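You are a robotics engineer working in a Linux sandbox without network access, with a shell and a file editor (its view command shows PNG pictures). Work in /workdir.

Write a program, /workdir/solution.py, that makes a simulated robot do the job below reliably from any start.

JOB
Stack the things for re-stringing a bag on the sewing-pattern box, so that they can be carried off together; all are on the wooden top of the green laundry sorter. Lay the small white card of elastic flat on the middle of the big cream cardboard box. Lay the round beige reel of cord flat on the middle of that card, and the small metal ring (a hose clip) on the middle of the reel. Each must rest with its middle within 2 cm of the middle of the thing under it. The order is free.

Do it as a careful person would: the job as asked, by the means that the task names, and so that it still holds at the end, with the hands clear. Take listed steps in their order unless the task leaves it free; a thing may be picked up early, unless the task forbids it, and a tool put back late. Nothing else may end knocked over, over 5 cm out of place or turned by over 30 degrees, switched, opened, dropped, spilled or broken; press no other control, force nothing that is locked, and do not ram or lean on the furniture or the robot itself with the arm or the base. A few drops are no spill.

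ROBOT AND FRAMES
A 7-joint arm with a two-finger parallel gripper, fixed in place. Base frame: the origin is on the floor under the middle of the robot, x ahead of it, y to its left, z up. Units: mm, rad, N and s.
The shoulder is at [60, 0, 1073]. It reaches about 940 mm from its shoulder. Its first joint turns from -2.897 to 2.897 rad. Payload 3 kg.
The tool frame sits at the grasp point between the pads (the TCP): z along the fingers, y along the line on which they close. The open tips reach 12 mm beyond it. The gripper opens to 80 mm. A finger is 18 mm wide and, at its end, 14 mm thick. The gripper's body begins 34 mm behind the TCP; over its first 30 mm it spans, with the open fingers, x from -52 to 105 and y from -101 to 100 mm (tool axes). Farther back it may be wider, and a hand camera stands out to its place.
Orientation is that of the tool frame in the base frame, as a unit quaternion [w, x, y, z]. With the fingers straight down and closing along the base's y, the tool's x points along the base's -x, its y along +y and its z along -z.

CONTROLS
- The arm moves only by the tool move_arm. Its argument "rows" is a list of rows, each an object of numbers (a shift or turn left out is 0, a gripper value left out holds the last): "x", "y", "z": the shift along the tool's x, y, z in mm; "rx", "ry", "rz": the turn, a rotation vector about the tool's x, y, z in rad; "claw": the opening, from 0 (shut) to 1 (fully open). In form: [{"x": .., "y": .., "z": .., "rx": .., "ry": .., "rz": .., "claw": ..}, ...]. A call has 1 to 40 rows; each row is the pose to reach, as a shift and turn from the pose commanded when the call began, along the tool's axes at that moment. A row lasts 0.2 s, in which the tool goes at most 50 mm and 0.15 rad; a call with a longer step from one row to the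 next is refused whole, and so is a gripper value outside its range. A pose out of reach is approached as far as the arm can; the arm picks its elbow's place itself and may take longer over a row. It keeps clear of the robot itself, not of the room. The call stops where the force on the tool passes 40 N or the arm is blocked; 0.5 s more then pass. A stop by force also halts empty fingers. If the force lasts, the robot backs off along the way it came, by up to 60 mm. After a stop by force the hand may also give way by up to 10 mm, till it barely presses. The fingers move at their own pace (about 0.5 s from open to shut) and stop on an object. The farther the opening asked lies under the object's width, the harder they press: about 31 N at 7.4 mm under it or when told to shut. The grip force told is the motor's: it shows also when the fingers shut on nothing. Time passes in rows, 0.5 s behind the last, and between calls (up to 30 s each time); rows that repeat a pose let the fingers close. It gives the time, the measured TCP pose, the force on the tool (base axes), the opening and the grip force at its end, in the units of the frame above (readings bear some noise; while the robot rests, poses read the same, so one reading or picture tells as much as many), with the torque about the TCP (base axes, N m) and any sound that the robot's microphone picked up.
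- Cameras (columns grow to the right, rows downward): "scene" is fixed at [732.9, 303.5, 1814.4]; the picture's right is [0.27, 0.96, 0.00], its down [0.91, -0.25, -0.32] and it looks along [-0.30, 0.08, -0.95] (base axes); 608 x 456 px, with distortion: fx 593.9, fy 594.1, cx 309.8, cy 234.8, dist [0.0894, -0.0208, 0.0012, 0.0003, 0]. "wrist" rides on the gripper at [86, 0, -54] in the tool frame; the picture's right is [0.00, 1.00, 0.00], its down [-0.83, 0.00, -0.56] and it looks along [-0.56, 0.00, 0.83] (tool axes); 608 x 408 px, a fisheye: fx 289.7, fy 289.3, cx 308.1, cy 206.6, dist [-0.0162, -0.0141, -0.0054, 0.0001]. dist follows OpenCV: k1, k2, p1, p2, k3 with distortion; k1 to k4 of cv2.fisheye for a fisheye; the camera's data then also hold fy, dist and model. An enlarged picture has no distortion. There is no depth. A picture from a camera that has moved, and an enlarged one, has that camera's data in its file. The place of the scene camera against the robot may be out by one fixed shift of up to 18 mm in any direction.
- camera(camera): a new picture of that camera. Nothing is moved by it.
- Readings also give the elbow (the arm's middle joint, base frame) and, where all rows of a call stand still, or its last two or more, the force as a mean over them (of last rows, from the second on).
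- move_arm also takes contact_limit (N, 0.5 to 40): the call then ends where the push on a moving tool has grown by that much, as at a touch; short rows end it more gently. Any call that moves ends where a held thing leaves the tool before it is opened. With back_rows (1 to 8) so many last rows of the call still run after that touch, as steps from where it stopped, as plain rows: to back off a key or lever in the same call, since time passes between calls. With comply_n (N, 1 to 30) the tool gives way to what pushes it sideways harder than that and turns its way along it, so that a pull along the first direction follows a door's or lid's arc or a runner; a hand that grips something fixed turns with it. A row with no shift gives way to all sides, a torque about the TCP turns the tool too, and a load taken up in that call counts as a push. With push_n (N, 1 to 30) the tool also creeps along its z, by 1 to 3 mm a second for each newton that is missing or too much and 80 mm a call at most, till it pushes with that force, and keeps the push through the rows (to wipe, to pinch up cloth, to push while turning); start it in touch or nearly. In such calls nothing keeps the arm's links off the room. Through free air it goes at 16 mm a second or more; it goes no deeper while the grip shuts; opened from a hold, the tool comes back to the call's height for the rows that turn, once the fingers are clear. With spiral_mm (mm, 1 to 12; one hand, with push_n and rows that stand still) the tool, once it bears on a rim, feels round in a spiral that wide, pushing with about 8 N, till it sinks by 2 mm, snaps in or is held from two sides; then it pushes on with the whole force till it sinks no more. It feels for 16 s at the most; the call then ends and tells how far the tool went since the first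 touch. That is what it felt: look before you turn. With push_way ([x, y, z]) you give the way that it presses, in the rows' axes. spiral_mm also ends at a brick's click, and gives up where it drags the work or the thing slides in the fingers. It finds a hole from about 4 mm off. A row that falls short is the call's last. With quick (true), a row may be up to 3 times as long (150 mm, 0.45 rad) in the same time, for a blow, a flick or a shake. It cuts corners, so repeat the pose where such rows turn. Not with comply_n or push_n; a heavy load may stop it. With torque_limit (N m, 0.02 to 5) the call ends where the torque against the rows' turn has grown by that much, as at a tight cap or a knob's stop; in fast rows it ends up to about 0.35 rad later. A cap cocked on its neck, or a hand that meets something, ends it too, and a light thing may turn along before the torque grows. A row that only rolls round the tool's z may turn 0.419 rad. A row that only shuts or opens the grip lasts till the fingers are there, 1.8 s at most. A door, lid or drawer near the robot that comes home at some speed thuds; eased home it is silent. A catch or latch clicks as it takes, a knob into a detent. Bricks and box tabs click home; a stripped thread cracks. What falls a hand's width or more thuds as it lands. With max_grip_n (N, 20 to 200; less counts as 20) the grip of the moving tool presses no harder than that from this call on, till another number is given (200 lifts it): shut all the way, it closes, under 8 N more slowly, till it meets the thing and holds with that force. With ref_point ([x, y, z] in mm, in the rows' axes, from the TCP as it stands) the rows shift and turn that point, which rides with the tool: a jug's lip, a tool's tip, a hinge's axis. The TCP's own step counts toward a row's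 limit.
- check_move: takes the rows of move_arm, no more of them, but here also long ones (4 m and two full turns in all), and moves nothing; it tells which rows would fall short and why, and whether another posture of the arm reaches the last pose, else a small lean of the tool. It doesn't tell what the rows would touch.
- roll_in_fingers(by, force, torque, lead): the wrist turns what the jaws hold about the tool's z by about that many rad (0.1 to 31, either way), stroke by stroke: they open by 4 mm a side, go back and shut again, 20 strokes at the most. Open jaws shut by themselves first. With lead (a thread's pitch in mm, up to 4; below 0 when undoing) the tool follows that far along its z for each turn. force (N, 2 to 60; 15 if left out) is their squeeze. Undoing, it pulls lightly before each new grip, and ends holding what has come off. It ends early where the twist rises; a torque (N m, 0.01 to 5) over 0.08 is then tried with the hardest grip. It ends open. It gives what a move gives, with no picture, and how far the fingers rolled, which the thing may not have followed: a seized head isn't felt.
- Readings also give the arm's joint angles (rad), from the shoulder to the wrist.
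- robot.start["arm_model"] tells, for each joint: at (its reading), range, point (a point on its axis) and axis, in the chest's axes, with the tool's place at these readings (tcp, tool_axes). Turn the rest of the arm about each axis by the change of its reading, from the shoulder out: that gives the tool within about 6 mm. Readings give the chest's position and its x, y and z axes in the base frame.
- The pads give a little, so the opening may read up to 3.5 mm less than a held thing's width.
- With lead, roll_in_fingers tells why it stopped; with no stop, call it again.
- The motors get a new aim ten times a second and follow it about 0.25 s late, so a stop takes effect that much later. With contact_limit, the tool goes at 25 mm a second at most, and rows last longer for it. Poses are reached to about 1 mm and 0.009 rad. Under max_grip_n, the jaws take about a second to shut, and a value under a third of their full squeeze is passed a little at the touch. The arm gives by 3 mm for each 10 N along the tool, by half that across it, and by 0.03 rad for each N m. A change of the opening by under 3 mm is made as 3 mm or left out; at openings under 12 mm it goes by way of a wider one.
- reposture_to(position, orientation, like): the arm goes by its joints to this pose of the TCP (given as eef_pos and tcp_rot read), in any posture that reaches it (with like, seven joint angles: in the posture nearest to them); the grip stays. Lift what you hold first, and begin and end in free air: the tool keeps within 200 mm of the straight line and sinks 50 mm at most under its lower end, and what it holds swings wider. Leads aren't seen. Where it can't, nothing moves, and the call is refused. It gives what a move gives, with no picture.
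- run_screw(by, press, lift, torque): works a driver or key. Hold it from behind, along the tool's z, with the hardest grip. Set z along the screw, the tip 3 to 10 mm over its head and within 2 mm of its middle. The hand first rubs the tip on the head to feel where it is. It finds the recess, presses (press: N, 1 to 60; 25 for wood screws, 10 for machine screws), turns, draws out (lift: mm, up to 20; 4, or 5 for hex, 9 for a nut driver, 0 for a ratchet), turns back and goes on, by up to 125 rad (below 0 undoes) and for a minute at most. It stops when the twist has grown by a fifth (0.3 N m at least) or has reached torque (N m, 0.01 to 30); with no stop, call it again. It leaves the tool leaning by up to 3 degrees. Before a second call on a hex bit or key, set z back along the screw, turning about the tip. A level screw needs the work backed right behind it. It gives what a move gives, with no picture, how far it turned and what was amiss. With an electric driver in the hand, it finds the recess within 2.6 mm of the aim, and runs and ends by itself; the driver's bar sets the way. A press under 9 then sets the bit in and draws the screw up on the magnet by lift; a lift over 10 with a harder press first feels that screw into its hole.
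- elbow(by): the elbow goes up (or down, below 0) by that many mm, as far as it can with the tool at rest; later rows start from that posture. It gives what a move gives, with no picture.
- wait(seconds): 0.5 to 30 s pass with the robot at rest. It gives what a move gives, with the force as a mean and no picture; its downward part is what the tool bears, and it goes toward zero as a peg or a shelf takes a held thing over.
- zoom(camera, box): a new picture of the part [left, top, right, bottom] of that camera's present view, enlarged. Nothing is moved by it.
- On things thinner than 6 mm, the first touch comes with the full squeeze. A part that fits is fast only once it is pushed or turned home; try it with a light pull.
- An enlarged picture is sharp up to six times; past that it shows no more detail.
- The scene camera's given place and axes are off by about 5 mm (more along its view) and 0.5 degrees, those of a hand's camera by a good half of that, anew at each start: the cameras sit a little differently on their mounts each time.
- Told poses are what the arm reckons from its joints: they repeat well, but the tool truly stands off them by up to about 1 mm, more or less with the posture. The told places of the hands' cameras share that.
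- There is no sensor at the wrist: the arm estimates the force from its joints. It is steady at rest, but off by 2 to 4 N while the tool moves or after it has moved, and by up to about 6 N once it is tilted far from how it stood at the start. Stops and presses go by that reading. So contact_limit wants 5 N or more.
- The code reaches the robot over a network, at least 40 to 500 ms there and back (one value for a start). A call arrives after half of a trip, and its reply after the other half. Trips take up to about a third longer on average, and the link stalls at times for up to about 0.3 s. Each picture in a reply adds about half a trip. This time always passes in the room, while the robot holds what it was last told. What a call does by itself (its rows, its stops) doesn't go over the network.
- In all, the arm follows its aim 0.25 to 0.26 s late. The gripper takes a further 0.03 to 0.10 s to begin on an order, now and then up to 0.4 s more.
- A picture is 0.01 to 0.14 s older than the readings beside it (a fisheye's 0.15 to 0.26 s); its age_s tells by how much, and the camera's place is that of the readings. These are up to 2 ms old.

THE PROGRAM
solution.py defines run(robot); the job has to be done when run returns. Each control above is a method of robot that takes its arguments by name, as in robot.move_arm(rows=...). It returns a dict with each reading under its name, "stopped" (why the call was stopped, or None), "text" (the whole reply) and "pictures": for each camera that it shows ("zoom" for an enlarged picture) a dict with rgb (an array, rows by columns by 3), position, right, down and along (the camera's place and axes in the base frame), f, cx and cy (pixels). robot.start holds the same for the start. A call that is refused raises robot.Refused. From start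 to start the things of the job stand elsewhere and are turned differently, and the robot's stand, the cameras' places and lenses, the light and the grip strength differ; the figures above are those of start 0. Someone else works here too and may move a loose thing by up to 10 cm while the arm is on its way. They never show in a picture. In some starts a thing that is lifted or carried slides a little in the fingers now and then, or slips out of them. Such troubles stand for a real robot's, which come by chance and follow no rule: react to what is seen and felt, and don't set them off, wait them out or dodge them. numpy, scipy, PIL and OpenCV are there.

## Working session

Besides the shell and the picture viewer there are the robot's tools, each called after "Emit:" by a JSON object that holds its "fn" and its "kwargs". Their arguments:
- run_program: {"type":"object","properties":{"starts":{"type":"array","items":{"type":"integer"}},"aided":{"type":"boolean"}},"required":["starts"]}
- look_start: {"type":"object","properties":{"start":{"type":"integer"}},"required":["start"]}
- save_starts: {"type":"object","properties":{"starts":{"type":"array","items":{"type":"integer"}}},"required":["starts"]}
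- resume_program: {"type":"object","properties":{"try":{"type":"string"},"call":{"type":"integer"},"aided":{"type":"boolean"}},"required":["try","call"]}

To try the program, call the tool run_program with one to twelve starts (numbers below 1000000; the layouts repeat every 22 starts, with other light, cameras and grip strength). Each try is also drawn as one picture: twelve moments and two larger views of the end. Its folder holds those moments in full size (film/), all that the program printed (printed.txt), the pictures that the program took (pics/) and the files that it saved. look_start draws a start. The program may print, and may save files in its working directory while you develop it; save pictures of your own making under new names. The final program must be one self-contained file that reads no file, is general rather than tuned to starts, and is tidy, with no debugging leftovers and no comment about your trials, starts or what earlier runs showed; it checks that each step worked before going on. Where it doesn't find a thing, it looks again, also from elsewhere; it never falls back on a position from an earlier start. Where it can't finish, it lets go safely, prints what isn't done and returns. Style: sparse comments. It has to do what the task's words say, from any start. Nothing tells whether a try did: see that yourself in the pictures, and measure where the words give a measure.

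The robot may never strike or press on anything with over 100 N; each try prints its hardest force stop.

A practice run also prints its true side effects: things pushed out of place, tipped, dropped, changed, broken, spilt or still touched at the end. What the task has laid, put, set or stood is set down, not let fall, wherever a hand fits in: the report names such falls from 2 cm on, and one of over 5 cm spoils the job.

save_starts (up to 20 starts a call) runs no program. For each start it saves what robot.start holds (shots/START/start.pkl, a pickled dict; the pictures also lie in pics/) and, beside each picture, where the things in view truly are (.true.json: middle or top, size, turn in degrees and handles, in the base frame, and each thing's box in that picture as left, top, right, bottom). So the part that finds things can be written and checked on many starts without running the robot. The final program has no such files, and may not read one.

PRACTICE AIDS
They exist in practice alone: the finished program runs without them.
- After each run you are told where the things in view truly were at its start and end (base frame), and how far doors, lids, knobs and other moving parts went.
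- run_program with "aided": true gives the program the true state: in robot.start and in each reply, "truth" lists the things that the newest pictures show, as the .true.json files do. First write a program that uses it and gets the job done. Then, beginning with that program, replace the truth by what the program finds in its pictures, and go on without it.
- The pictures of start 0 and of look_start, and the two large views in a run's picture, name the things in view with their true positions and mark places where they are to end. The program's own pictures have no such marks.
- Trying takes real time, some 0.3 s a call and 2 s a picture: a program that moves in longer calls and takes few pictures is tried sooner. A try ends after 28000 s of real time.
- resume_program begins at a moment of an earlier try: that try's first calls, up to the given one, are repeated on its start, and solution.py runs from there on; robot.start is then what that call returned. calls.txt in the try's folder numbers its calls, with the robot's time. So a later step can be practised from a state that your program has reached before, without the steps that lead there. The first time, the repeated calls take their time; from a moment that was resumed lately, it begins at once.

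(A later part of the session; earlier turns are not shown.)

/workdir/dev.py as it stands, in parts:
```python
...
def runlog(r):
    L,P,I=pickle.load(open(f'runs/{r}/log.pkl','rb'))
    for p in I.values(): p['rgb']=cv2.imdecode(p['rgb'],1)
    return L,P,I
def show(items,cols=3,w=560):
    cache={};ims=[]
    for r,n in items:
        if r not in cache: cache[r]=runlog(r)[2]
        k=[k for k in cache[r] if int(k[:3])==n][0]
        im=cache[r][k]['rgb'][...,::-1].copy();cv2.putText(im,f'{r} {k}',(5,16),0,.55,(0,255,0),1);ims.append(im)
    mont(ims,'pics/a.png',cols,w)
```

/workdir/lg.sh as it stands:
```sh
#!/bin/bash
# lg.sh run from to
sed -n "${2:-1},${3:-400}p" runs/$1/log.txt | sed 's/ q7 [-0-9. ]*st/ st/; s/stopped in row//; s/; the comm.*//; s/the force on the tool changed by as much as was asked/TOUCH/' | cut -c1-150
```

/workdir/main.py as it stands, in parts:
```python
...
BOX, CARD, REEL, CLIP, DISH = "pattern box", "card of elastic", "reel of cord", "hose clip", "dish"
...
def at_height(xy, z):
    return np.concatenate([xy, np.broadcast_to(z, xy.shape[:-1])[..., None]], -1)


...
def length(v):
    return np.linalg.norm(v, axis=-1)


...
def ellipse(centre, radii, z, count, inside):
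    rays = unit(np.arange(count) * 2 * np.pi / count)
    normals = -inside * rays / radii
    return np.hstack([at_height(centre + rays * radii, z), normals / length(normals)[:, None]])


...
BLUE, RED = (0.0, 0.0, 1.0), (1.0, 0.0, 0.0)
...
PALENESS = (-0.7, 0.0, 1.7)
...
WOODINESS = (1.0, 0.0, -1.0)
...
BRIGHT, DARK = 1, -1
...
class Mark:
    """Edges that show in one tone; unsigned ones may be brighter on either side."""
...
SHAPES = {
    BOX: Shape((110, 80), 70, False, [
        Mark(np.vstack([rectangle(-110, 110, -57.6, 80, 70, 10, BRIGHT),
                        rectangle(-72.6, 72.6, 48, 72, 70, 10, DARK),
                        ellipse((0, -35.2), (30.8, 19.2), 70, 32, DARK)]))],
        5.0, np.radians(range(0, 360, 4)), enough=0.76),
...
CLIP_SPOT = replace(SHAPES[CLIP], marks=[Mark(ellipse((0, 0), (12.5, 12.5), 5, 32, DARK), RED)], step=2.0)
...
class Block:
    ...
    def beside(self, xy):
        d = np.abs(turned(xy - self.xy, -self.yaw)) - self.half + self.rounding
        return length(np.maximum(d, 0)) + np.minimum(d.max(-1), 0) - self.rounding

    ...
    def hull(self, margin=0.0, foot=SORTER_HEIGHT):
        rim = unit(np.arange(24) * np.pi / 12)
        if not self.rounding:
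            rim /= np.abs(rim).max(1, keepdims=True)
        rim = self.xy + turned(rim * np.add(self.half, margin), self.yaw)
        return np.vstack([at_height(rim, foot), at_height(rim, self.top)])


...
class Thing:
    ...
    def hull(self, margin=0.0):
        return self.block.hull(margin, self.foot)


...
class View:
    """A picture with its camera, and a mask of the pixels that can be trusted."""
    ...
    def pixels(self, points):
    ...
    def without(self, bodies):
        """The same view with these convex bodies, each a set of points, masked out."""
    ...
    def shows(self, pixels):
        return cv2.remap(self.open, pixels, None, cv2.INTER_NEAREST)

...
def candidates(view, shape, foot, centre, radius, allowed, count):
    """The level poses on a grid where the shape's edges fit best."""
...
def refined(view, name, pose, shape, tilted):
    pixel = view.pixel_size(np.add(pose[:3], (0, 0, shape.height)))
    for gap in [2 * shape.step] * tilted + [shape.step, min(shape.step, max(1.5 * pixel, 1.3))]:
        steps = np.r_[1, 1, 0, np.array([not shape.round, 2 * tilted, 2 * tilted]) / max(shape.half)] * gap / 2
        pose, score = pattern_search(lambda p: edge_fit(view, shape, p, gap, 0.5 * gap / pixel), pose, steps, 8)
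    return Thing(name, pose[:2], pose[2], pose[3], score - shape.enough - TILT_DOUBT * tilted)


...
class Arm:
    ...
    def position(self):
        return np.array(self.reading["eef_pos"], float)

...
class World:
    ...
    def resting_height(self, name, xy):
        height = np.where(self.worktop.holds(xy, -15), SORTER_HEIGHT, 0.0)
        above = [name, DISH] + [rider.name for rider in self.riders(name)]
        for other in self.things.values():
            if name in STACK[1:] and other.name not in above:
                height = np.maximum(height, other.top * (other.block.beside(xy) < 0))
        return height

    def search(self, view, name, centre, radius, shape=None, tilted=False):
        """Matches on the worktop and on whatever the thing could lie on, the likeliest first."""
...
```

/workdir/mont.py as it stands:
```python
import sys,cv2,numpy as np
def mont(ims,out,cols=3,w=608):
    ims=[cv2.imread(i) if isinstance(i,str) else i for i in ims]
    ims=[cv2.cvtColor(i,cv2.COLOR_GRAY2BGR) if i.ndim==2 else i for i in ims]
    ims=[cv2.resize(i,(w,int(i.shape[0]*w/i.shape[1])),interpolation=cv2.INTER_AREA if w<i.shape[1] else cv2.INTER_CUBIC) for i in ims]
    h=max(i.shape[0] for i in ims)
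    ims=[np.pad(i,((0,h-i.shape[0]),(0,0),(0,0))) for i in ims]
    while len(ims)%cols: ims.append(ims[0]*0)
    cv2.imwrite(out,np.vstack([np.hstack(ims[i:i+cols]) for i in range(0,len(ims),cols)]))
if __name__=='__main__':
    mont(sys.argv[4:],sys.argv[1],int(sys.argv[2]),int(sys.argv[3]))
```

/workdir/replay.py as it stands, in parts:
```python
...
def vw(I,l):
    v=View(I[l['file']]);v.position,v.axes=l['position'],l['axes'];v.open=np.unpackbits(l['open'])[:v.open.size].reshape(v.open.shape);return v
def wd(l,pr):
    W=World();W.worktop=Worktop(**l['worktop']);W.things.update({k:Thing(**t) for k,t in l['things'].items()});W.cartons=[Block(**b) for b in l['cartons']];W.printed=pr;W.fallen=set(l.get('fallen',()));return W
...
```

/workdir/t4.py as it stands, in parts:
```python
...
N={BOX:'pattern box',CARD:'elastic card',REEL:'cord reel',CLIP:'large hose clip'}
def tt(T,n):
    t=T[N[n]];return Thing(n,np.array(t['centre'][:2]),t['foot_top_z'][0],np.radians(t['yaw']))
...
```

Emit:
{"fn": "run_program", "kwargs": {"starts": [26,27,28,29], "aided": true}}

```text
start 26: the program ran to its end; ended at 743 s after 402 calls; force stops 0; side effects: none; picture: runs/014_start26/film.png
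truly, at the start (base frame, mm): elastic card middle [603.0, 189.0, 873.0], turned 45.0 degrees; pattern box middle [525.0, 531.0, 903.0], turned -151.0 degrees; cord reel middle [431.0, 667.0, 878.0], turned 132.0 degrees; large hose clip middle [655.0, 243.0, 872.0], turned 14.0 degrees; colour catcher box middle [729.0, 292.0, 948.0], turned -45.0 degrees; colour catcher box middle [824.0, 204.0, 948.0], turned -42.0 degrees; colour catcher box middle [771.0, 331.0, 948.0], turned -43.0 degrees; sorter right drawer middle [742.0, 142.0, 751.0], slid to 0.0 (shut 0.0, open 257.0); colour catcher box middle [864.0, 240.0, 948.0], turned -47.0 degrees
truly, at the end (base frame, mm): elastic card middle [526.0, 532.0, 943.0], turned 43.0 degrees; pattern box middle [526.0, 531.0, 903.0], turned -151.0 degrees; cord reel middle [527.0, 533.0, 958.0], turned -82.0 degrees; large hose clip middle [261.0, 522.0, 872.0], turned 3.0 degrees; coin middle [285.0, 679.0, 877.0], turned 155.0 degrees; colour catcher box middle [729.0, 292.0, 948.0], turned -45.0 degrees; colour catcher box middle [771.0, 331.0, 948.0], turned -43.0 degrees; door key middle [263.0, 685.0, 880.0], turned 105.0 degrees; trinket dish middle [263.0, 684.0, 880.0], turned 75.0 degrees; coin middle [246.0, 668.0, 877.0], turned 75.0 degrees; coin middle [252.0, 704.0, 879.0], turned 114.0 degrees
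truly, parts that move: sorter right drawer slides from 0 (shut) to 257 (open) mm: 0 at the start, 0 to 0 on the way, 0 at the end; sorter middle drawer slides from 0 (shut) to 257 (open) mm: 0 at the start, 0 to 0 on the way, 0 at the end; sorter left drawer slides from 0 (shut) to 257 (open) mm: 0 at the start, 0 to 0 on the way, 0 at the end
INJECT card aim -30 call 22
Trying again: the card of elastic is not in the fingers.
INJECT reel aim 54 call 61
Trying again: the reel of cord is not in the fingers.
INJECT hose aim -22 call 109
Trying again: the hose clip is not in the fingers.
Trying again: the reel of cord does not lie well on the card of elastic.
Trying again: the reel of cord does not lie well on the card of elastic.
Trying again: the reel of cord does not lie well on the card of elastic.
Trying again: the reel of cord does not lie well on the card of elastic.
Not done: too many tries. Not known to be stacked: hose clip.

start 27: the program ran to its end; ended at 337 s after 255 calls; force stops 0; side effects: hose clip was dropped, not set down; picture: runs/014_start27/film.png
truly, at the start (base frame, mm): elastic card middle [728.0, 288.0, 873.0], turned 45.0 degrees; pattern box middle [587.0, 660.0, 903.0], turned 40.0 degrees; cord reel middle [481.0, 455.0, 878.0], turned 96.0 degrees; large hose clip middle [636.0, 487.0, 872.0], turned 27.0 degrees; coin middle [291.0, 716.0, 877.0], turned 75.0 degrees; coin middle [329.0, 726.0, 877.0], turned 155.0 degrees; door key middle [308.0, 732.0, 880.0], turned 105.0 degrees; trinket dish middle [308.0, 732.0, 880.0], turned 75.0 degrees; sorter middle drawer middle [584.0, 442.0, 751.0], slid to 0.0 (shut 0.0, open 257.0); coin middle [296.0, 752.0, 879.0], turned 114.0 degrees
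truly, at the end (base frame, mm): elastic card middle [589.0, 661.0, 943.0], turned 145.0 degrees; pattern box middle [587.0, 660.0, 903.0], turned 40.0 degrees; cord reel middle [589.0, 661.0, 958.0], turned 76.0 degrees; large hose clip middle [840.0, 433.0, 872.0], turned 116.0 degrees; colour catcher box middle [836.0, 327.0, 948.0], turned -45.0 degrees; colour catcher box middle [877.0, 366.0, 948.0], turned -43.0 degrees; colour catcher box middle [930.0, 239.0, 948.0], turned -42.0 degrees; colour catcher box middle [970.0, 275.0, 948.0], turned -47.0 degrees; sorter middle drawer middle [584.0, 442.0, 751.0], slid to 0.0 (shut 0.0, open 257.0)
truly, parts that move: sorter middle drawer slides from 0 (shut) to 257 (open) mm: 0 at the start, 0 to 0 on the way, 0 at the end; sorter left drawer slides from 0 (shut) to 257 (open) mm: 0 at the start, 0 to 0 on the way, 0 at the end; sorter right drawer slides from 0 (shut) to 257 (open) mm: 0 at the start, 0 to 0 on the way, 0 at the end
Trying again: the card of elastic does not show where it was.
INJECT card aim 51 call 38
Trying again: the card of elastic is not in the fingers.
slide card of elastic [682.4 565.4]
moved 50 stic card [723.0, 525.0, 873.0] 147.0 tilt 180
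slid to [724.  523.9]
INJECT reel aim 31 call 89
Trying again: the reel of cord is not in the fingers.
lump 136_wrist hose None ([636.0, 487.0, 872.0], 27.0, 0)
lump 144_wrist hose None ([636.0, 487.0, 872.0], 27.0, 0)
lump 151_wrist hose None ([636.0, 487.0, 872.0], 27.0, 0)
lump 159_wrist hose None ([636.0, 487.0, 872.0], 27.0, 0)
INJECT hose aim 39 call 182
Trying again: the hose clip is not in the fingers.
lump 189_wrist hose None ([840.0, 433.0, 872.0], 116.0, 180)
lump 198_wrist hose None ([840.0, 433.0, 872.0], 116.0, 180)
lump 207_wrist hose None ([840.0, 433.0, 872.0], 116.0, 180)
lump 236_wrist hose None ([840.0, 433.0, 872.0], 116.0, 180)
lump 244_wrist hose None ([840.0, 433.0, 872.0], 116.0, 180)
slide hose clip [840.6 433.9]
Not done: the hand cannot get at the hose clip. Not known to be stacked: hose clip.

start 28: the program ran to its end; ended at 345 s after 189 calls; force stops 0; side effects: none; picture: runs/014_start28/film.png
truly, at the start (base frame, mm): elastic card middle [722.0, 356.0, 873.0], turned 45.0 degrees; pattern box middle [492.0, 482.0, 903.0], turned 139.0 degrees; cord reel middle [331.0, 426.0, 878.0], turned 130.0 degrees; large hose clip middle [617.0, 194.0, 872.0], turned 39.0 degrees; coin middle [244.0, 598.0, 877.0], turned 75.0 degrees; door key middle [261.0, 615.0, 880.0], turned 105.0 degrees; trinket dish middle [261.0, 614.0, 880.0], turned 75.0 degrees; coin middle [283.0, 609.0, 877.0], turned 155.0 degrees; coin middle [250.0, 634.0, 879.0], turned 114.0 degrees
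truly, at the end (base frame, mm): elastic card middle [486.0, 484.0, 943.0], turned 51.0 degrees; pattern box middle [492.0, 482.0, 903.0], turned 139.0 degrees; cord reel middle [486.0, 481.0, 958.0], turned 68.0 degrees; large hose clip middle [486.0, 480.0, 972.0], turned 49.0 degrees; coin middle [283.0, 609.0, 877.0], turned 155.0 degrees; door key middle [261.0, 615.0, 880.0], turned 105.0 degrees; trinket dish middle [261.0, 614.0, 880.0], turned 75.0 degrees; coin middle [244.0, 598.0, 877.0], turned 75.0 degrees; coin middle [250.0, 634.0, 879.0], turned 114.0 degrees; sorter middle drawer middle [548.0, 336.0, 751.0], slid to 0.0 (shut 0.0, open 257.0); sorter left drawer middle [284.0, 600.0, 751.0], slid to 0.0 (shut 0.0, open 257.0); colour catcher box middle [800.0, 221.0, 948.0], turned -45.0 degrees; colour catcher box middle [842.0, 260.0, 948.0], turned -43.0 degrees
truly, parts that move: sorter middle drawer slides from 0 (shut) to 257 (open) mm: 0 at the start, 0 to 0 on the way, 0 at the end; sorter left drawer slides from 0 (shut) to 257 (open) mm: 0 at the start, 0 to 0 on the way, 0 at the end; sorter right drawer slides from 0 (shut) to 257 (open) mm: 0 at the start, 0 to 0 on the way, 0 at the end
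INJECT card aim 32 call 22
Trying again: the card of elastic is not in the fingers.
INJECT reel aim 37 call 59
Trying again: the reel of cord is not in the fingers.
lump 064_wrist reel (array([374.3, 435.4]), 139) ([376.0, 437.0, 900.0], 141.0, 90)
lump 066_wrist reel (array([372.8, 436.9]), 136) ([376.0, 437.0, 900.0], 141.0, 90)
moved 79 cord reel [570.0, 231.0, 878.0] 67.0 tilt 0
INJECT hose aim 37 call 125
Trying again: the hose clip is not in the fingers.
lump 130_wrist hose None ([715.0, 196.0, 872.0], 49.0, 180)
lump 139_wrist hose None ([715.0, 196.0, 872.0], 49.0, 180)
lump 148_wrist hose None ([715.0, 196.0, 872.0], 49.0, 180)
Done: the card, the reel and the hose clip are stacked on the box.

start 29: the program ran to its end; ended at 281 s after 181 calls; force stops 0; side effects: none; picture: runs/014_start29/film.png
truly, at the start (base frame, mm): elastic card middle [398.0, 505.0, 873.0], turned 45.0 degrees; pattern box middle [516.0, 631.0, 903.0], turned 145.0 degrees; cord reel middle [369.0, 750.0, 878.0], turned 169.0 degrees; large hose clip middle [681.0, 498.0, 872.0], turned -108.0 degrees
truly, at the end (base frame, mm): elastic card middle [515.0, 636.0, 943.0], turned 14.0 degrees; pattern box middle [516.0, 631.0, 903.0], turned 145.0 degrees; cord reel middle [517.0, 633.0, 958.0], turned 168.0 degrees; large hose clip middle [518.0, 629.0, 972.0], turned -77.0 degrees; sorter middle drawer middle [513.0, 442.0, 751.0], slid to 0.0 (shut 0.0, open 257.0); coin middle [227.0, 807.0, 877.0], turned 155.0 degrees; door key middle [206.0, 813.0, 880.0], turned 105.0 degrees; colour catcher box middle [765.0, 327.0, 948.0], turned -45.0 degrees; trinket dish middle [206.0, 812.0, 880.0], turned 75.0 degrees; colour catcher box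 middle [806.0, 366.0, 948.0], turned -43.0 degrees; coin middle [189.0, 796.0, 877.0], turned 75.0 degrees; sorter left drawer middle [248.0, 706.0, 751.0], slid to 0.0 (shut 0.0, open 257.0); coin middle [194.0, 832.0, 879.0], turned 114.0 degrees
truly, parts that move: sorter middle drawer slides from 0 (shut) to 257 (open) mm: 0 at the start, 0 to 0 on the way, 0 at the end; sorter left drawer slides from 0 (shut) to 257 (open) mm: 0 at the start, 0 to 0 on the way, 0 at the end
INJECT card aim -17 call 19
Trying again: the card of elastic is not in the fingers.
INJECT reel aim 0 call 58
Trying again: the reel of cord is not in the fingers.
INJECT hose aim -17 call 104
Trying again: the hose clip is not in the fingers.
lump 111_wrist hose None ([556.0, 601.0, 947.0], -111.0, 19)
Trying again: the hose clip does not show where it was.
lump 143_wrist hose None ([556.0, 601.0, 947.0], -111.0, 19)
Done: the card, the reel and the hose clip are stacked on the box.
```

```bash
cd /workdir && grep -n "INJECT hose" runs/014_start26/log.txt; ./lg.sh 014_start26 160 275 | grep -v "top 4\|dish" | sed 's/ F \[.*\] op/ op/' | cut -c1-120
```

```text
144:INJECT hose aim -22 call 109
   see 119_wrist patt [524.1 530.8] foot 868 score 0.22 ERR [-0.9 -0.2] dz 0 dyaw -0
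   see 119_wrist card [521.6 527.9] foot 938 score 0.16 ERR [-3.4 -3.1] dz 0 dyaw -2
 120 t242.0 mv2 [ 520.7  528.1 1073.5   49.2    0.2] op 0.0 24.8 st 646.0  
   see 121_wrist patt [524.1 530.8] foot 868 score 0.21 ERR [-0.9 -0.2] dz 0 dyaw -0
   see 121_wrist reel NOT FOUND
   see 122_zoom hose [529.9 512. ] foot 968 score 0.24 ERR [-1.1  0. ] dz 0 dyaw -82
 123 t247.1 mv3 [ 520.6  528.1 1073.5   49.2    0.2] op 48.5 0.0 st 646.0  
 124 t249.9 mv8 [ 530.   512.3 1056.8   95.1   -0. ] op 48.5 0.1 st 637.0  
   see 125_wrist patt [524.9 530.2] foot 868 score 0.21 ERR [-0.1 -0.8] dz 0 dyaw 0
   see 126_zoom hose [530.4 510.7] foot 968 score 0.27 ERR [-0.6 -1.3] dz 0 dyaw 2
 127 t254.3 mv10 [ 530.2  510.7 1056.5   35.1   -0.1] op 48.5 0.2 st 636.0  
   see 128_wrist patt [524.2 531.4] foot 868 score 0.21 ERR [-0.8  0.4] dz 0 dyaw 0
   see 129_zoom hose [530.2 512.4] foot 968 score 0.29 ERR [-0.8  0.4] dz 0 dyaw -2
 130 t259.4 mv14 [530.  511.9 996.   35.6  -0.1] op 48.5 0.0 st 621.0  
   see 132_zoom hose [529.8 512.2] foot 968 score 0.22 ERR [-1.2  0.2] dz 0 dyaw -2
 133 t262.2 mv6 [530.1 512.2 981.8  35.2  -0.2] op 48.5 0.1 st 619.0  
 134 t264.1 mv3 [530.1 512.2 982.1  35.2  -0.1] op 25.8 25.4 st 619.0  
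 135 t265.6 mv4 [ 530.8  512.6 1006.3   35.1   -0. ] op 25.8 25.5 st 624.0  
 136 t268.2 mv9 [ 538.6  288.8 1006.4   35.1    0. ] op 25.8 24.9 st 491.0  
 137 t269.8 mv4 [537.5 289.6 917.7  35.2   0. ] op 25.8 25.6 st 473.0  
 138 t270.9 mv2 [538.5 288.9 898.   35.2  -0.3] op 25.8 25.2 st 473.0  
 139 t274.5 mv16 [539.1 289.1 882.5  35.2  -0.3] op 25.8 25.0 st 473.0  14: TOUCH
 140 t276.0 mv3 [538.4 289.5 882.   35.2  -0.3] op 31.8 0.1 st 473.0  
 141 t277.1 mv2 [538.4 289.4 885.1  35.2  -0.3] op 31.8 0.1 st 473.0  
 142 t278.6 mv3 [538.3 289.5 885.1  35.2   0. ] op 48.8 0.1 st 472.0  
 143 t280.2 mv4 [538.7 289.3 920.2  35.2   0.2] op 48.8 0.0 st 474.0  
 144 t282.7 mv9 [ 525.5  531.6 1072.    48.8   -0.4] op 48.8 0.0 st 654.0  
   see 145_wrist patt [524.6 531.6] foot 868 score 0.22 ERR [-0.4  0.6] dz 0 dyaw -0
   see 145_wrist card [522.1 528.9] foot 938 score 0.20 ERR [-2.9 -2.1] dz 0 dyaw -2
 146 t287.1 mv2 [ 521.9  529.8 1073.2   48.7    0.1] op 48.8 0.0 st 649.0  
   see 147_wrist patt [524.5 531.3] foot 868 score 0.21 ERR [-0.5  0.3] dz 0 dyaw 0
   see 147_wrist reel [521.5 528.5] foot 948 score 0.14 ERR [-1.5 -0.5] dz 0 dyaw 0
   see 147_wrist reel [521.5 528.6] foot 948 score 0.14 ERR [-1.5 -0.4] dz 0 dyaw 0
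 148 t292.4 mv3 [ 521.9  529.8 1073.2   48.7    0.1] op 79.8 0.0 st 649.0  
 149 t294.3 mv2 [ 521.5  528.8 1036.4   45.5   -0.2] op 79.8 0.2 st 638.0  
   see 150_wrist patt [524.  531.2] foot 868 score 0.20 ERR [-1.   0.2] dz 0 dyaw -0
   see 150_wrist reel [521.6 529.1] foot 948 score 0.09 ERR [-1.4  0.1] dz 0 dyaw 0
 151 t300.1 mv11 [522.4 528.8 988.   45.2   0.3] op 79.8 0.1 st 626.0  
   see 152_wrist reel [520.9 530.1] foot 948 score 0.19 ERR [-2.1  1.1] dz 0 dyaw 0
 153 t303.4 mv10 [521.2 529.4 961.   45.2   0.1] op 79.8 0.0 st 621.0  
 154 t304.9 mv3 [521.3 529.4 961.1  45.2   0.3] op 62.8 31.8 st 621.0  
 155 t306.5 mv4 [521.2 529.6 986.   45.2   0.1] op 62.8 32.6 st 626.0  
 156 t307.6 mv2 [522.  528.2 996.   45.2   0.1] op 62.8 31.8 st 627.0  
   held true-model [ 0.6 -0.9] 0.1 tilt 180
   see 157_wrist patt [525.  531.9] foot 868 score 0.19 ERR [-0.   0.9] dz 0 dyaw 0
   see 157_wrist card [521.8 529.9] foot 938 score 0.19 ERR [-3.2 -1.1] dz 0 dyaw 5
 158 t310.7 mv2 [521.4 529.8 977.6  45.2   0.3] op 62.8 31.9 st 624.0  
 159 t314.5 mv17 [522.  530.1 960.8  45.2   0.3] op 62.8 32.0 st 621.0  15: TOUCH
   held true-model [ 0.6 -0.8] 0.3 tilt 180
   see 160_wrist patt [523. 532.] foot 868 score 0.06 ERR [-2.  1.] dz 0 dyaw -0
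 161 t316.8 mv3 [522.1 530.1 960.8  45.2   0.3] op 68.8 0.1 st 622.0  
 162 t317.9 mv2 [521.8 530.2 963.8  45.2   0.1] op 68.8 0.0 st 622.0  
 163 t319.2 mv3 [521.8 530.2 963.8  45.2   0.1] op 79.8 0.1 st 622.0  
 164 t320.7 mv4 [521.6 529.6 998.6  45.2   0.3] op 79.8 0.1 st 628.0  
 165 t322.1 mv3 [ 522.7  532.1 1072.9   49.    -0.2] op 79.8 0.0 st 652.0  
   see 166_wrist patt [524.4 531.2] foot 868 score 0.22 ERR [-0.6  0.2] dz 0 dyaw 0
   see 166_wrist reel [522.  529.5] foot 948 score 0.14 ERR [-1.  -0.5] dz 0 dyaw 0
 167 t326.6 mv8 [ 540.   289.5 1073.2   31.4    0.2] op 79.8 0.1 st 515.0  
   see 168_wrist patt [523.6 530.9] foot 868 score 0.21 ERR [-1.4 -0.1] dz 0 dyaw 1
   see 169_zoom hose [539.9 290.2] foot 868 score 0.35 ERR [-0.1  1.2] dz 0 dyaw -1
 170 t329.7 mv4 [ 461.6  212.3 1073.1   27.4   -0.1] op 79.8 0.2 st 421.0  
 172 t332.5 mv3 [ 461.9  213.  1073.    27.5   -0. ] op 48.8 0.0 st 421.0  
 173 t334.9 mv6 [539.3 290.8 956.1  15.1  -0.2] op 48.8 0.1 st 482.0  
   see 174_wrist patt NOT FOUND
   see 175_zoom hose [539.6 289.7] foot 868 score 0.36 ERR [-0.4  0.7] dz 0 dyaw 3
 176 t339.8 mv13 [539.9 289.2 897.1  15.1   0. ] op 48.8 0.0 st 473.0  
   see 178_zoom hose [539.  289.8] foot 868 score 0.32 ERR [-1.   0.8] dz 0 dyaw -5
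 179 t342.6 mv7 [539.6 290.  881.4  14.6   0.5] op 48.8 0.1 st 471.0  
 180 t344.6 mv3 [539.6 290.  881.3  14.6   0.5] op 26.5 24.1 st 471.0  
 181 t346.1 mv4 [539.4 289.9 906.5  14.6   0.5] op 26.5 24.2 st 472.0  
 182 t347.9 mv5 [ 540.2  290.5 1016.2   14.6    0.1] op 26.5 24.5 st 496.0  
 183 t350.4 mv9 [ 520.6  529.4 1017.    14.6    0.5] op 26.5 24.2 st 631.0  
   held true-model [ 0.3 -0.5] 0.3 tilt 0
   see 184_wrist patt [524.3 531.4] foot 868 score 0.20 ERR [-0.7  0.4] dz 0 dyaw -0
   see 184_wrist reel [522.8 530.8] foot 948 score 0.20 ERR [-0.2  0.8] dz 0 dyaw 0
 185 t352.6 mv3 [523.2 531.1 997.5  14.6   0.6] op 26.5 24.1 st 629.0  
 186 t356.4 mv16 [523.3 530.1 980.8  14.6   0.6] op 26.5 23.8 st 625.0  15: TOUCH
   held true-model [ 0.7 -0.3] 0.5 tilt 0
   see 187_wrist patt [524.2 532.1] foot 868 score 0.19 ERR [-0.8  1.1] dz 0 dyaw -1
 188 t358.6 mv3 [523.3 530.2 979.8  14.6   0.6] op 32.5 0.0 st 625.0  
 189 t359.8 mv2 [522.3 530.5 983.4  14.6   0.6] op 32.5 0.1 st 625.0  
 190 t361.3 mv3 [522.4 530.5 983.4  14.6   0.6] op 48.5 0.0 st 625.0  
 191 t362.8 mv4 [ 523.2  531.2 1018.3   14.6    0.6] op 48.5 0.1 st 633.0  
 192 t364.7 mv6 [ 524.6  531.4 1072.9   49.    -0.4] op 48.5 0.0 st 653.0  
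   see 193_wrist patt [524.5 531.2] foot 868 score 0.22 ERR [-0.5  0.2] dz 0 dyaw 0
   see 193_wrist reel NOT FOUND
   see 194_zoom hose [522.5 530.2] foot 968 score 0.30 ERR [-1.5  0.2] dz 0 dyaw -4
 195 t370.4 mv8 [ 524.3  531.7 1072.8   94.6    0. ] op 48.5 0.1 st 652.0  
   see 196_wrist patt [524.9 530.5] foot 868 score 0.22 ERR [-0.1 -0.5] dz 0 dyaw 0
   see 196_wrist reel NOT FOUND
 197 t376.5 mv15 [ 524.5  530.4 1073.5    3.     0.5] op 48.5 0.2 st 650.0  
   see 198_wrist patt [524.1 531.5] foot 868 score 0.21 ERR [-0.9  0.5] dz 0 dyaw 0
   see 198_wrist reel NOT FOUND
Trying again: the reel of cord does not lie well on the card of elastic.
 199 t381.0 mv2 [ 524.6  530.4 1073.5    3.1    0.5] op 48.5 0.0 st 650.0  
 200 t383.4 mv8 [ 524.1  531.2 1072.4   48.7   -0.2] op 48.5 0.1 st 652.0  
   see 201_wrist patt [524.2 530.9] foot 868 score 0.22 ERR [-0.8 -0.1] dz 0 dyaw -0
   see 201_wrist card [526.7 532.5] foot 938 score 0.17 ERR [0.7 0.5] dz 0 dyaw -3
   see 202_wrist patt [524.2 531. ] foot 868 score 0.22 ERR [-0.8  0. ] dz 0 dyaw -0
   see 202_wrist reel NOT FOUND
   see 203_zoom hose [522.3 530.1] foot 968 score 0.29 ERR [-1.7  0.1] dz 0 dyaw 0
 204 t392.9 mv3 [ 524.1  531.2 1072.4   48.7   -0.2] op 48.5 0.2 st 652.0  
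 205 t395.2 mv5 [ 522.6  530.9 1056.6   25.    -0.2] op 48.5 0.1 st 646.0  
   see 206_wrist patt [523.9 531.2] foot 868 score 0.20 ERR [-1.1  0.2] dz 0 dyaw -0
   see 207_zoom hose [522.7 530.7] foot 968 score 0.28 ERR [-1.3  0.7] dz 0 dyaw 0
 208 t400.8 mv14 [522.9 530.2 996.6  25.1  -0.2] op 48.5 0.0 st 630.0  
```

```bash
cd /workdir && grep "hose" runs/014_start27/log.txt | cut -c1-120 | head -60; grep "^ 13[0-9] \|^ 14[0-9] \|^ 15[0-9] \|^ 16[0-9] " runs/014_start27/log.txt | cut -c1-60
```

```text
   see 001_zoom hose NOT FOUND
   see 002_zoom hose NOT FOUND
   see 003_zoom hose NOT FOUND
   see 004_zoom hose NOT FOUND
   see 005_zoom hose NOT FOUND
   see 006_zoom hose NOT FOUND
   see 007_zoom hose NOT FOUND
   see 008_zoom hose NOT FOUND
   see 117_zoom hose NOT FOUND
   see 118_zoom hose NOT FOUND
   see 119_zoom hose NOT FOUND
   see 120_zoom hose NOT FOUND
   see 121_zoom hose NOT FOUND
   see 122_zoom hose NOT FOUND
   see 123_zoom hose NOT FOUND
   see 124_zoom hose NOT FOUND
   see 127_zoom hose NOT FOUND
   see 128_zoom hose NOT FOUND
   see 129_zoom hose NOT FOUND
   see 130_zoom hose NOT FOUND
   see 131_zoom hose NOT FOUND
   see 132_zoom hose NOT FOUND
   see 133_zoom hose NOT FOUND
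   see 134_zoom hose NOT FOUND
   see 137_zoom hose NOT FOUND
   see 138_zoom hose NOT FOUND
   see 139_zoom hose NOT FOUND
   see 140_zoom hose NOT FOUND
   see 141_zoom hose NOT FOUND
   see 142_zoom hose NOT FOUND
lump 136_wrist hose None ([636.0, 487.0, 872.0], 27.0, 0)
   see 145_zoom hose NOT FOUND
   see 146_zoom hose NOT FOUND
   see 147_zoom hose NOT FOUND
   see 148_zoom hose NOT FOUND
   see 149_zoom hose NOT FOUND
lump 144_wrist hose None ([636.0, 487.0, 872.0], 27.0, 0)
   see 152_zoom hose NOT FOUND
   see 153_zoom hose NOT FOUND
   see 154_zoom hose NOT FOUND
   see 155_zoom hose NOT FOUND
   see 156_zoom hose NOT FOUND
   see 157_zoom hose NOT FOUND
lump 151_wrist hose None ([636.0, 487.0, 872.0], 27.0, 0)
   see 160_zoom hose NOT FOUND
   see 161_zoom hose NOT FOUND
   see 162_zoom hose NOT FOUND
   see 163_zoom hose NOT FOUND
   see 164_zoom hose NOT FOUND
   see 165_zoom hose NOT FOUND
lump 159_wrist hose None ([636.0, 487.0, 872.0], 27.0, 0)
   see 168_zoom hose [636.  488.3] foot 868 score 0.36 ERR [-0.   1.3] dz 0 dyaw 1
   see 172_zoom hose [634.6 487.4] foot 868 score 0.37 ERR [-1.4  0.4] dz 0 dyaw -3
   see 175_zoom hose [634.  488.6] foot 868 score 0.28 ERR [-2.   1.6] dz 0 dyaw -11
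INJECT hose aim 39 call 182
Trying again: the hose clip is not in the fingers.
   see 190_zoom hose NOT FOUND
   see 191_zoom hose NOT FOUND
   see 192_zoom hose NOT FOUND
   see 193_zoom hose NOT FOUND
 135 t221.9 mv19 [ 798.5  117.7 1074.7    9.8    0.2] F [-2.
 143 t226.7 mv3 [ 792.8  163.7 1072.2   16.6   -0. ] F [-0.6
 150 t230.9 mv5 [ 705.2  263.5 1074.3   22.1   -0.1] F [-1.2
 158 t235.1 mv3 [ 735.7  320.6 1072.6   26.5   -0.2] F [-1.8
 166 t239.8 mv6 [ 577.   389.6 1072.3   37.4    0.2] F [-1.1
 169 t243.1 mv3 [ 577.3  389.5 1072.4   37.4    0.2] F [-1.0
```

```bash
cd /workdir && python3 -c "
from dev import *
show([('014_start27',0),('014_start27',136),('014_start29',111),('014_start28',64)],2,600)"; grep "hose" runs/014_start29/log.txt | cut -c1-120 | head -60
```

```text
   see 001_zoom hose [672.2 505.4] foot 868 score 0.35 ERR [-8.8  7.4] dz 0 dyaw 0
   see 087_zoom hose [679.8 498.6] foot 868 score 0.35 ERR [-1.2  0.6] dz 0 dyaw 0
   see 093_zoom hose [681.8 496.5] foot 868 score 0.34 ERR [ 0.8 -1.5] dz 0 dyaw 4
   see 097_zoom hose [681.4 496.5] foot 868 score 0.34 ERR [ 0.4 -1.5] dz 0 dyaw 0
INJECT hose aim -17 call 104
Trying again: the hose clip is not in the fingers.
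   see 112_zoom hose NOT FOUND
   see 113_zoom hose NOT FOUND
   see 114_zoom hose NOT FOUND
   see 115_zoom hose NOT FOUND
   see 116_zoom hose NOT FOUND
   see 117_zoom hose NOT FOUND
   see 118_zoom hose NOT FOUND
lump 111_wrist hose None ([556.0, 601.0, 947.0], -111.0, 19)
   see 121_zoom hose NOT FOUND
   see 122_zoom hose NOT FOUND
   see 123_zoom hose [555.6 599.2] foot 938 score 0.10 ERR [-0.4 -1.8] dz 2 dyaw -69
   see 127_zoom hose [555.1 600. ] foot 938 score 0.17 ERR [-0.9 -1. ] dz 2 dyaw 63
   see 130_zoom hose NOT FOUND
   see 131_zoom hose NOT FOUND
   see 132_zoom hose NOT FOUND
   see 133_zoom hose NOT FOUND
   see 134_zoom hose NOT FOUND
   see 135_zoom hose NOT FOUND
   see 136_zoom hose NOT FOUND
Trying again: the hose clip does not show where it was.
   see 144_zoom hose NOT FOUND
   see 145_zoom hose NOT FOUND
   see 146_zoom hose NOT FOUND
   see 147_zoom hose NOT FOUND
   see 148_zoom hose NOT FOUND
   see 149_zoom hose NOT FOUND
   see 150_zoom hose NOT FOUND
lump 143_wrist hose None ([556.0, 601.0, 947.0], -111.0, 19)
   see 153_zoom hose [555.1 599.4] foot 938 score 0.24 ERR [-0.9 -1.6] dz 2 dyaw -65
   see 157_zoom hose [555.5 599.3] foot 938 score 0.20 ERR [-0.5 -1.7] dz 2 dyaw 3
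   see 160_zoom hose NOT FOUND
   see 161_zoom hose NOT FOUND
   see 162_zoom hose NOT FOUND
   see 163_zoom hose NOT FOUND
   see 164_zoom hose NOT FOUND
   see 165_zoom hose NOT FOUND
   see 166_zoom hose NOT FOUND
   see 181_zoom hose [517.9 628.8] foot 968 score 0.35 ERR [-0.1 -0.2] dz 0 dyaw -7
Done: the card, the reel and the hose clip are stacked on the box.
```

View /workdir/pics/a.png

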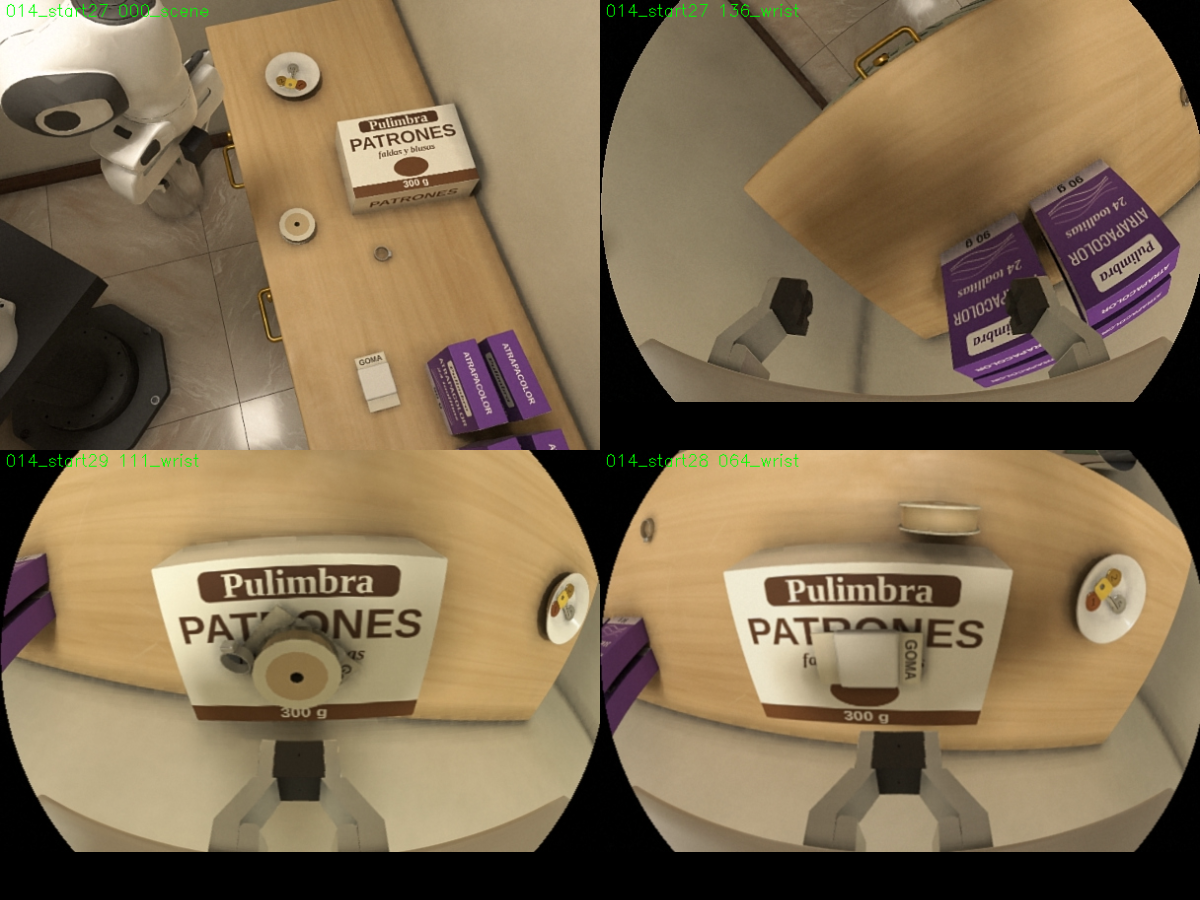

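```bash
cd /workdir && python3 -c "
from dev import *
show([('014_start27',i) for i in (1,2,3,4,117,127)]+[('014_start29',1),('014_start28',1)],4,300)"; cat t4.py | head -30; ls shots
```

```text
from dev import *
import main
from main import *
import sys
np.set_printoptions(precision=2,suppress=True,linewidth=220)
N={BOX:'pattern box',CARD:'elastic card',REEL:'cord reel',CLIP:'large hose clip'}
def tt(T,n):
    t=T[N[n]];return Thing(n,np.array(t['centre'][:2]),t['foot_top_z'][0],np.radians(t['yaw']))
def cases(runs):
  for r in runs:
    L,P,I=runlog(r);m=pr=None
    for p in P:
        rec=[l for l in L if l['file']==p['file']]
        if not rec: continue
        v=View(I[p['file']]);v.open=np.unpackbits(rec[0]['open'])[:v.open.size].reshape(v.open.shape)
        R=Rotation.from_quat(np.roll(p['reading']['tcp_rot'],-1));T=p['truth']
        if p['cam']=='wrist':
            if m is None: m=mounting_error(v,np.array(p['reading']['eef_pos']),R,p['reading']['opening'],matches(v,BOX,868,tt(T,BOX).xy,30)[0])
            v=v.remounted(*R.apply(m))
            if pr is None: pr=lid_print(v,matches(v,BOX,868,tt(T,BOX).xy,30)[0])
        W=World();W.worktop=Worktop(**rec[0]['worktop']);W.things.update({n:tt(T,n) for n in N})
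        W.printed=pr;b=matches(v,BOX,868,tt(T,BOX).xy,10)
        if b and b[0].score>0: W.things[BOX]=b[0]
        for n in N:
            t=W.things[n]
            if p['hold'] and p['hold']['name']==n or T[N[n]]['tilt']>3: continue
            if ('zoom' in p['file'])!=(n==CLIP): continue
            if p['cam']=='wrist' and length(t.xy-p['reading']['eef_pos'][:2])>130: continue
            if n==CLIP and not v.shows(v.pixels(at_height(t.xy,t.top)[None,None])).all(): continue
            u=copy.copy(v);u.open=v.open.copy()
0
1
10
11
2
3
4
5
6
7
8
9
```

View /workdir/pics/a.png

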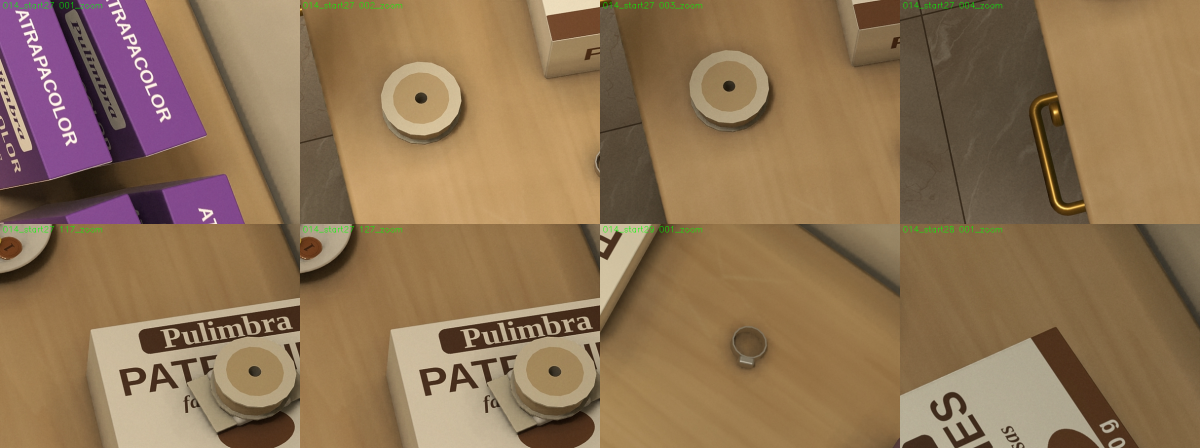

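```bash
cd /workdir && cat > t10.py <<'E'
from replay import *
def one(r):
    L,P,I=runlog(r);out=[]
    ls=[l for l in L if l['name']==CLIP and l['position'][2]>1500]
    if not ls: return []
    l=ls[0];W=wd(l,None);v=View(I['000_scene']).without([t.hull() for t in W.things.values()])
    T=[x['truth'] for x in L if N[CLIP] in x['truth']]
    if not T: return []
    t=tt(T[0],CLIP)
    S=W.search(v,CLIP,W.things[BOX].xy,700,CLIP_SPOT)
    vis=v.shows(v.pixels(at_height(t.xy,t.top)[None,None]))[0,0]
    print(r,vis,[(i,round(s.score,2)) for i,s in enumerate(S) if length(s.xy-t.xy)<25],'false',[round(s.score,2) for s in S if length(s.xy-t.xy)>25][:3],flush=True)
seen={}
for p in sorted(glob.glob('runs/0*/log.pkl')):
    r=p.split('/')[1]
    if r>='007': seen[r[4:]]=r
Pool(2).map(one,list(seen.values()))
E
python3 t10.py
```

```text
007_start0 1 [(0, 0.2)] false [0.17, 0.17, 0.1]
008_start3 1 [(2, 0.02)] false [0.18, 0.18, 0.0]
007_start1 1 [(0, 0.15)] false [0.12, 0.01, 0.01]
008_start4 1 [(2, 0.06)] false [0.1, 0.08, 0.05]
012_start5 1 [(1, 0.16)] false [0.2, 0.14, 0.11]
007_start2 1 [(1, 0.15)] false [0.17, 0.15, 0.13]
013_start7 1 [(0, 0.19)] false [0.07, 0.04, 0.02]
013_start10 1 [(1, 0.2), (15, -0.12)] false [0.21, 0.16, 0.14]
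012_start9 1 [(1, 0.1)] false [0.14, 0.07, 0.06]
010_start23 1 [(0, 0.18), (2, 0.02)] false [0.05, -0.0, -0.02]
012_start6 1 [(0, 0.25)] false [0.15, 0.06, 0.05]
013_start11 1 [(2, 0.17)] false [0.2, 0.18, 0.06]
011_start24 1 [(0, 0.18)] false [0.09, 0.08, 0.08]
013_start22 1 [(1, 0.16)] false [0.2, 0.13, 0.11]
013_start25 1 [(1, 0.09)] false [0.15, 0.06, 0.03]
014_start26 1 [(0, 0.11)] false [0.11, 0.11, 0.05]
013_start8 1 [(2, 0.22)] false [0.23, 0.22, 0.2]
014_start27 1 [(2, 0.13)] false [0.24, 0.17, 0.11]
014_start28 1 [(0, 0.17)] false [0.17, 0.04, 0.04]
014_start29 1 [(0, 0.16)] false [0.1, 0.02, -0.02]
```

```bash
cd /workdir && python3 -c "
from dev import *
show([('014_start27',i) for i in (5,6,7,8,118,119,120,121,122,123,124)]+[('014_start28',2)],4,300)"
```

```text
(no output)
```

View /workdir/pics/a.png

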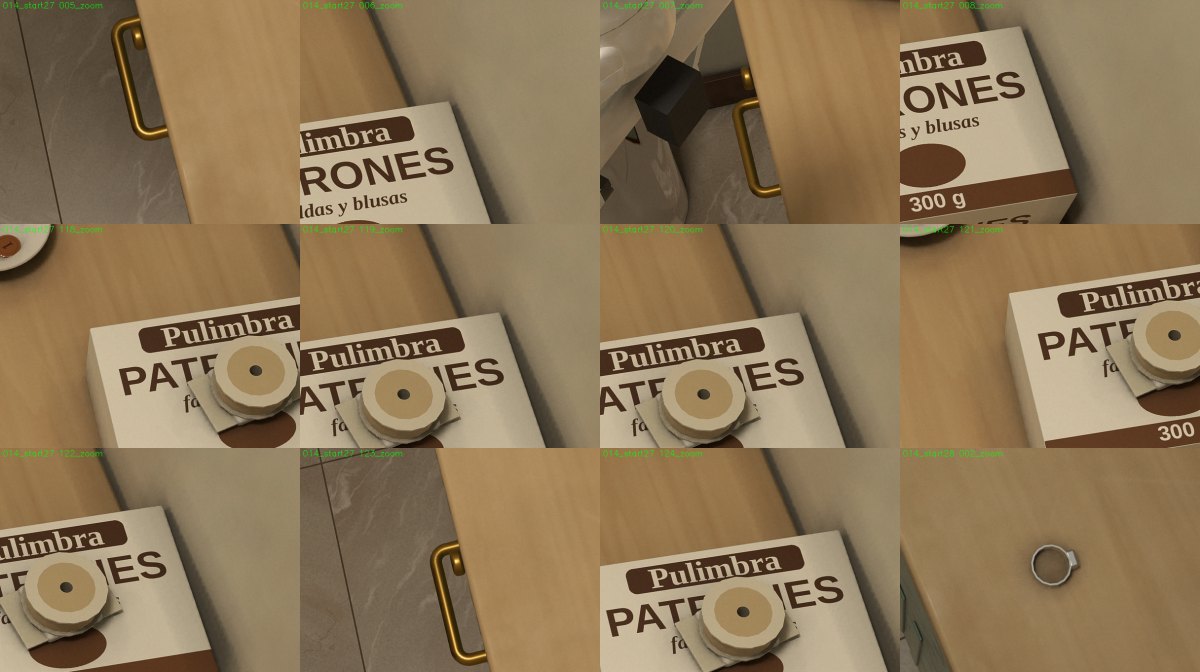

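```bash
cd /workdir && cat > t10.py <<'E'
from replay import *
ring=lambda r,z,s=DARK,n=32: ellipse((0,0),(r,r),z,n,s)
mk=lambda marks,step=2.0: replace(SHAPES[CLIP],marks=marks,step=step)
V={'old':CLIP_SPOT,
 'unsR':mk([Mark(np.vstack([ring(r,7) for r in (10,12.5,15)]),RED,False)]),
 'unsR1.5':mk([Mark(np.vstack([ring(r,7) for r in (10,12.5,15)]),RED,False)],1.5),
 'pale':mk([Mark(np.vstack([ring(14.4,8,BRIGHT),ring(10.4,8)]),PALENESS)],1.5),
 'wood':mk([Mark(np.vstack([ring(14.6,7),ring(10.2,7,BRIGHT)]),WOODINESS)],1.5),
 'wood2':mk([Mark(np.vstack([ring(15,7),ring(9.8,7,BRIGHT)]),WOODINESS)],2.0),
 'wood+R':mk([Mark(np.vstack([ring(15,7),ring(9.8,7,BRIGHT)]),WOODINESS),Mark(ring(14.5,5),RED)],2.0),
}
def ev(v,W,t,c,rad):
    o=[]
    for k,sh in V.items():
        al=lambda xy:(W.resting_height(CLIP,xy)==868)&np.all([b.beside(xy)>0 for b in W.cartons+[t.block for t in W.things.values() if t.name in(DISH,BOX)]],0)
        C=candidates(v,sh,868.,c,rad,al,12)
        S=[refined(v,CLIP,p,sh,False) for p in C]
        good=[i for i,s in enumerate(S) if length(s.xy-t.xy)<25]
        o.append((good[0] if good else 12,max([S[i].score for i in good],default=-1)-max([s.score for i,s in enumerate(S) if i not in good],default=-.5)))
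    return o
def one(r):
    L,P,I=runlog(r);out=[]
    ls=[l for l in L if l['name']==CLIP and l['position'][2]>1500]
    T=[x['truth'] for x in L if N[CLIP] in x['truth']]
    if not T or not ls: return []
    l=ls[0];W=wd(l,None);v=View(I['000_scene']).without([t.hull() for t in W.things.values()])
    out.append(('scene',r,ev(v,W,tt(T[0],CLIP),W.things[BOX].xy,700)))
    done=set()
    for l in L:
        if 'wrist' in l['file'] and l['file'] not in done and N[CLIP] in l['truth'] and l['position'][2]>1100 and CLIP in l['things'] and len(done)<3:
            t=tt(l['truth'],CLIP);v=vw(I,l);W=wd(l,None)
            if t.foot<870 and 100<length(t.xy-v.position[:2])<300 and v.without([W.things[BOX].hull()]).shows(v.pixels(t.hull()[None])).all():
                done.add(l['file']);out.append(('wrist',r,ev(v,W,t,t.xy+40,170)))
    return out
seen={}
for p in sorted(glob.glob('runs/0*/log.pkl')):
    r=p.split('/')[1]
    if r>='007': seen[r[4:]]=r
R=sum(Pool(2).map(one,list(seen.values())),[])
for cam in('scene','wrist'):
    A=np.array([x[2] for x in R if x[0]==cam]);print(cam,len(A))
    for i,k in enumerate(V): print(' ',k,'ranks',np.sort(A[:,i,0])[-6:],'margin',np.sort(A[:,i,1])[:4],np.median(A[:,i,1]).round(2))
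E
time python3 t10.py
```

```text
scene 20
  old ranks [0. 0. 2. 2. 3. 4.] margin [-0.11 -0.09 -0.06 -0.04] 0.03
  unsR ranks [0. 0. 0. 1. 1. 3.] margin [-0.1  -0.1  -0.05 -0.04] 0.06
  unsR1.5 ranks [0. 0. 0. 0. 1. 3.] margin [-0.13 -0.02 -0.    0.01] 0.1
  pale ranks [0. 0. 0. 0. 0. 0.] margin [0.17 0.18 0.2  0.25] 0.41
  wood ranks [0. 0. 0. 0. 0. 0.] margin [0.12 0.21 0.24 0.26] 0.39
  wood2 ranks [0. 0. 0. 0. 0. 0.] margin [0.16 0.24 0.24 0.28] 0.37
  wood+R ranks [0. 0. 0. 0. 0. 0.] margin [0.06 0.07 0.15 0.16] 0.25
wrist 39
  old ranks [1. 2. 3. 3. 4. 5.] margin [-0.22 -0.2  -0.19 -0.19] 0.15
  unsR ranks [0. 0. 0. 1. 1. 1.] margin [-0.02 -0.02 -0.01  0.  ] 0.26
  unsR1.5 ranks [0. 1. 1. 1. 1. 1.] margin [-0.06 -0.04 -0.03 -0.02] 0.25
  pale ranks [0. 0. 0. 0. 2. 3.] margin [-0.1  -0.06  0.03  0.08] 0.35
  wood ranks [0. 0. 0. 0. 0. 1.] margin [-0.03  0.1   0.14  0.15] 0.35
  wood2 ranks [0. 0. 0. 0. 0. 1.] margin [-0.08  0.08  0.11  0.15] 0.34
  wood+R ranks [0. 0. 0. 0. 0. 0.] margin [0.11 0.19 0.19 0.25] 0.36
real	0m49.961s
user	1m28.010s
sys	0m3.698s
```

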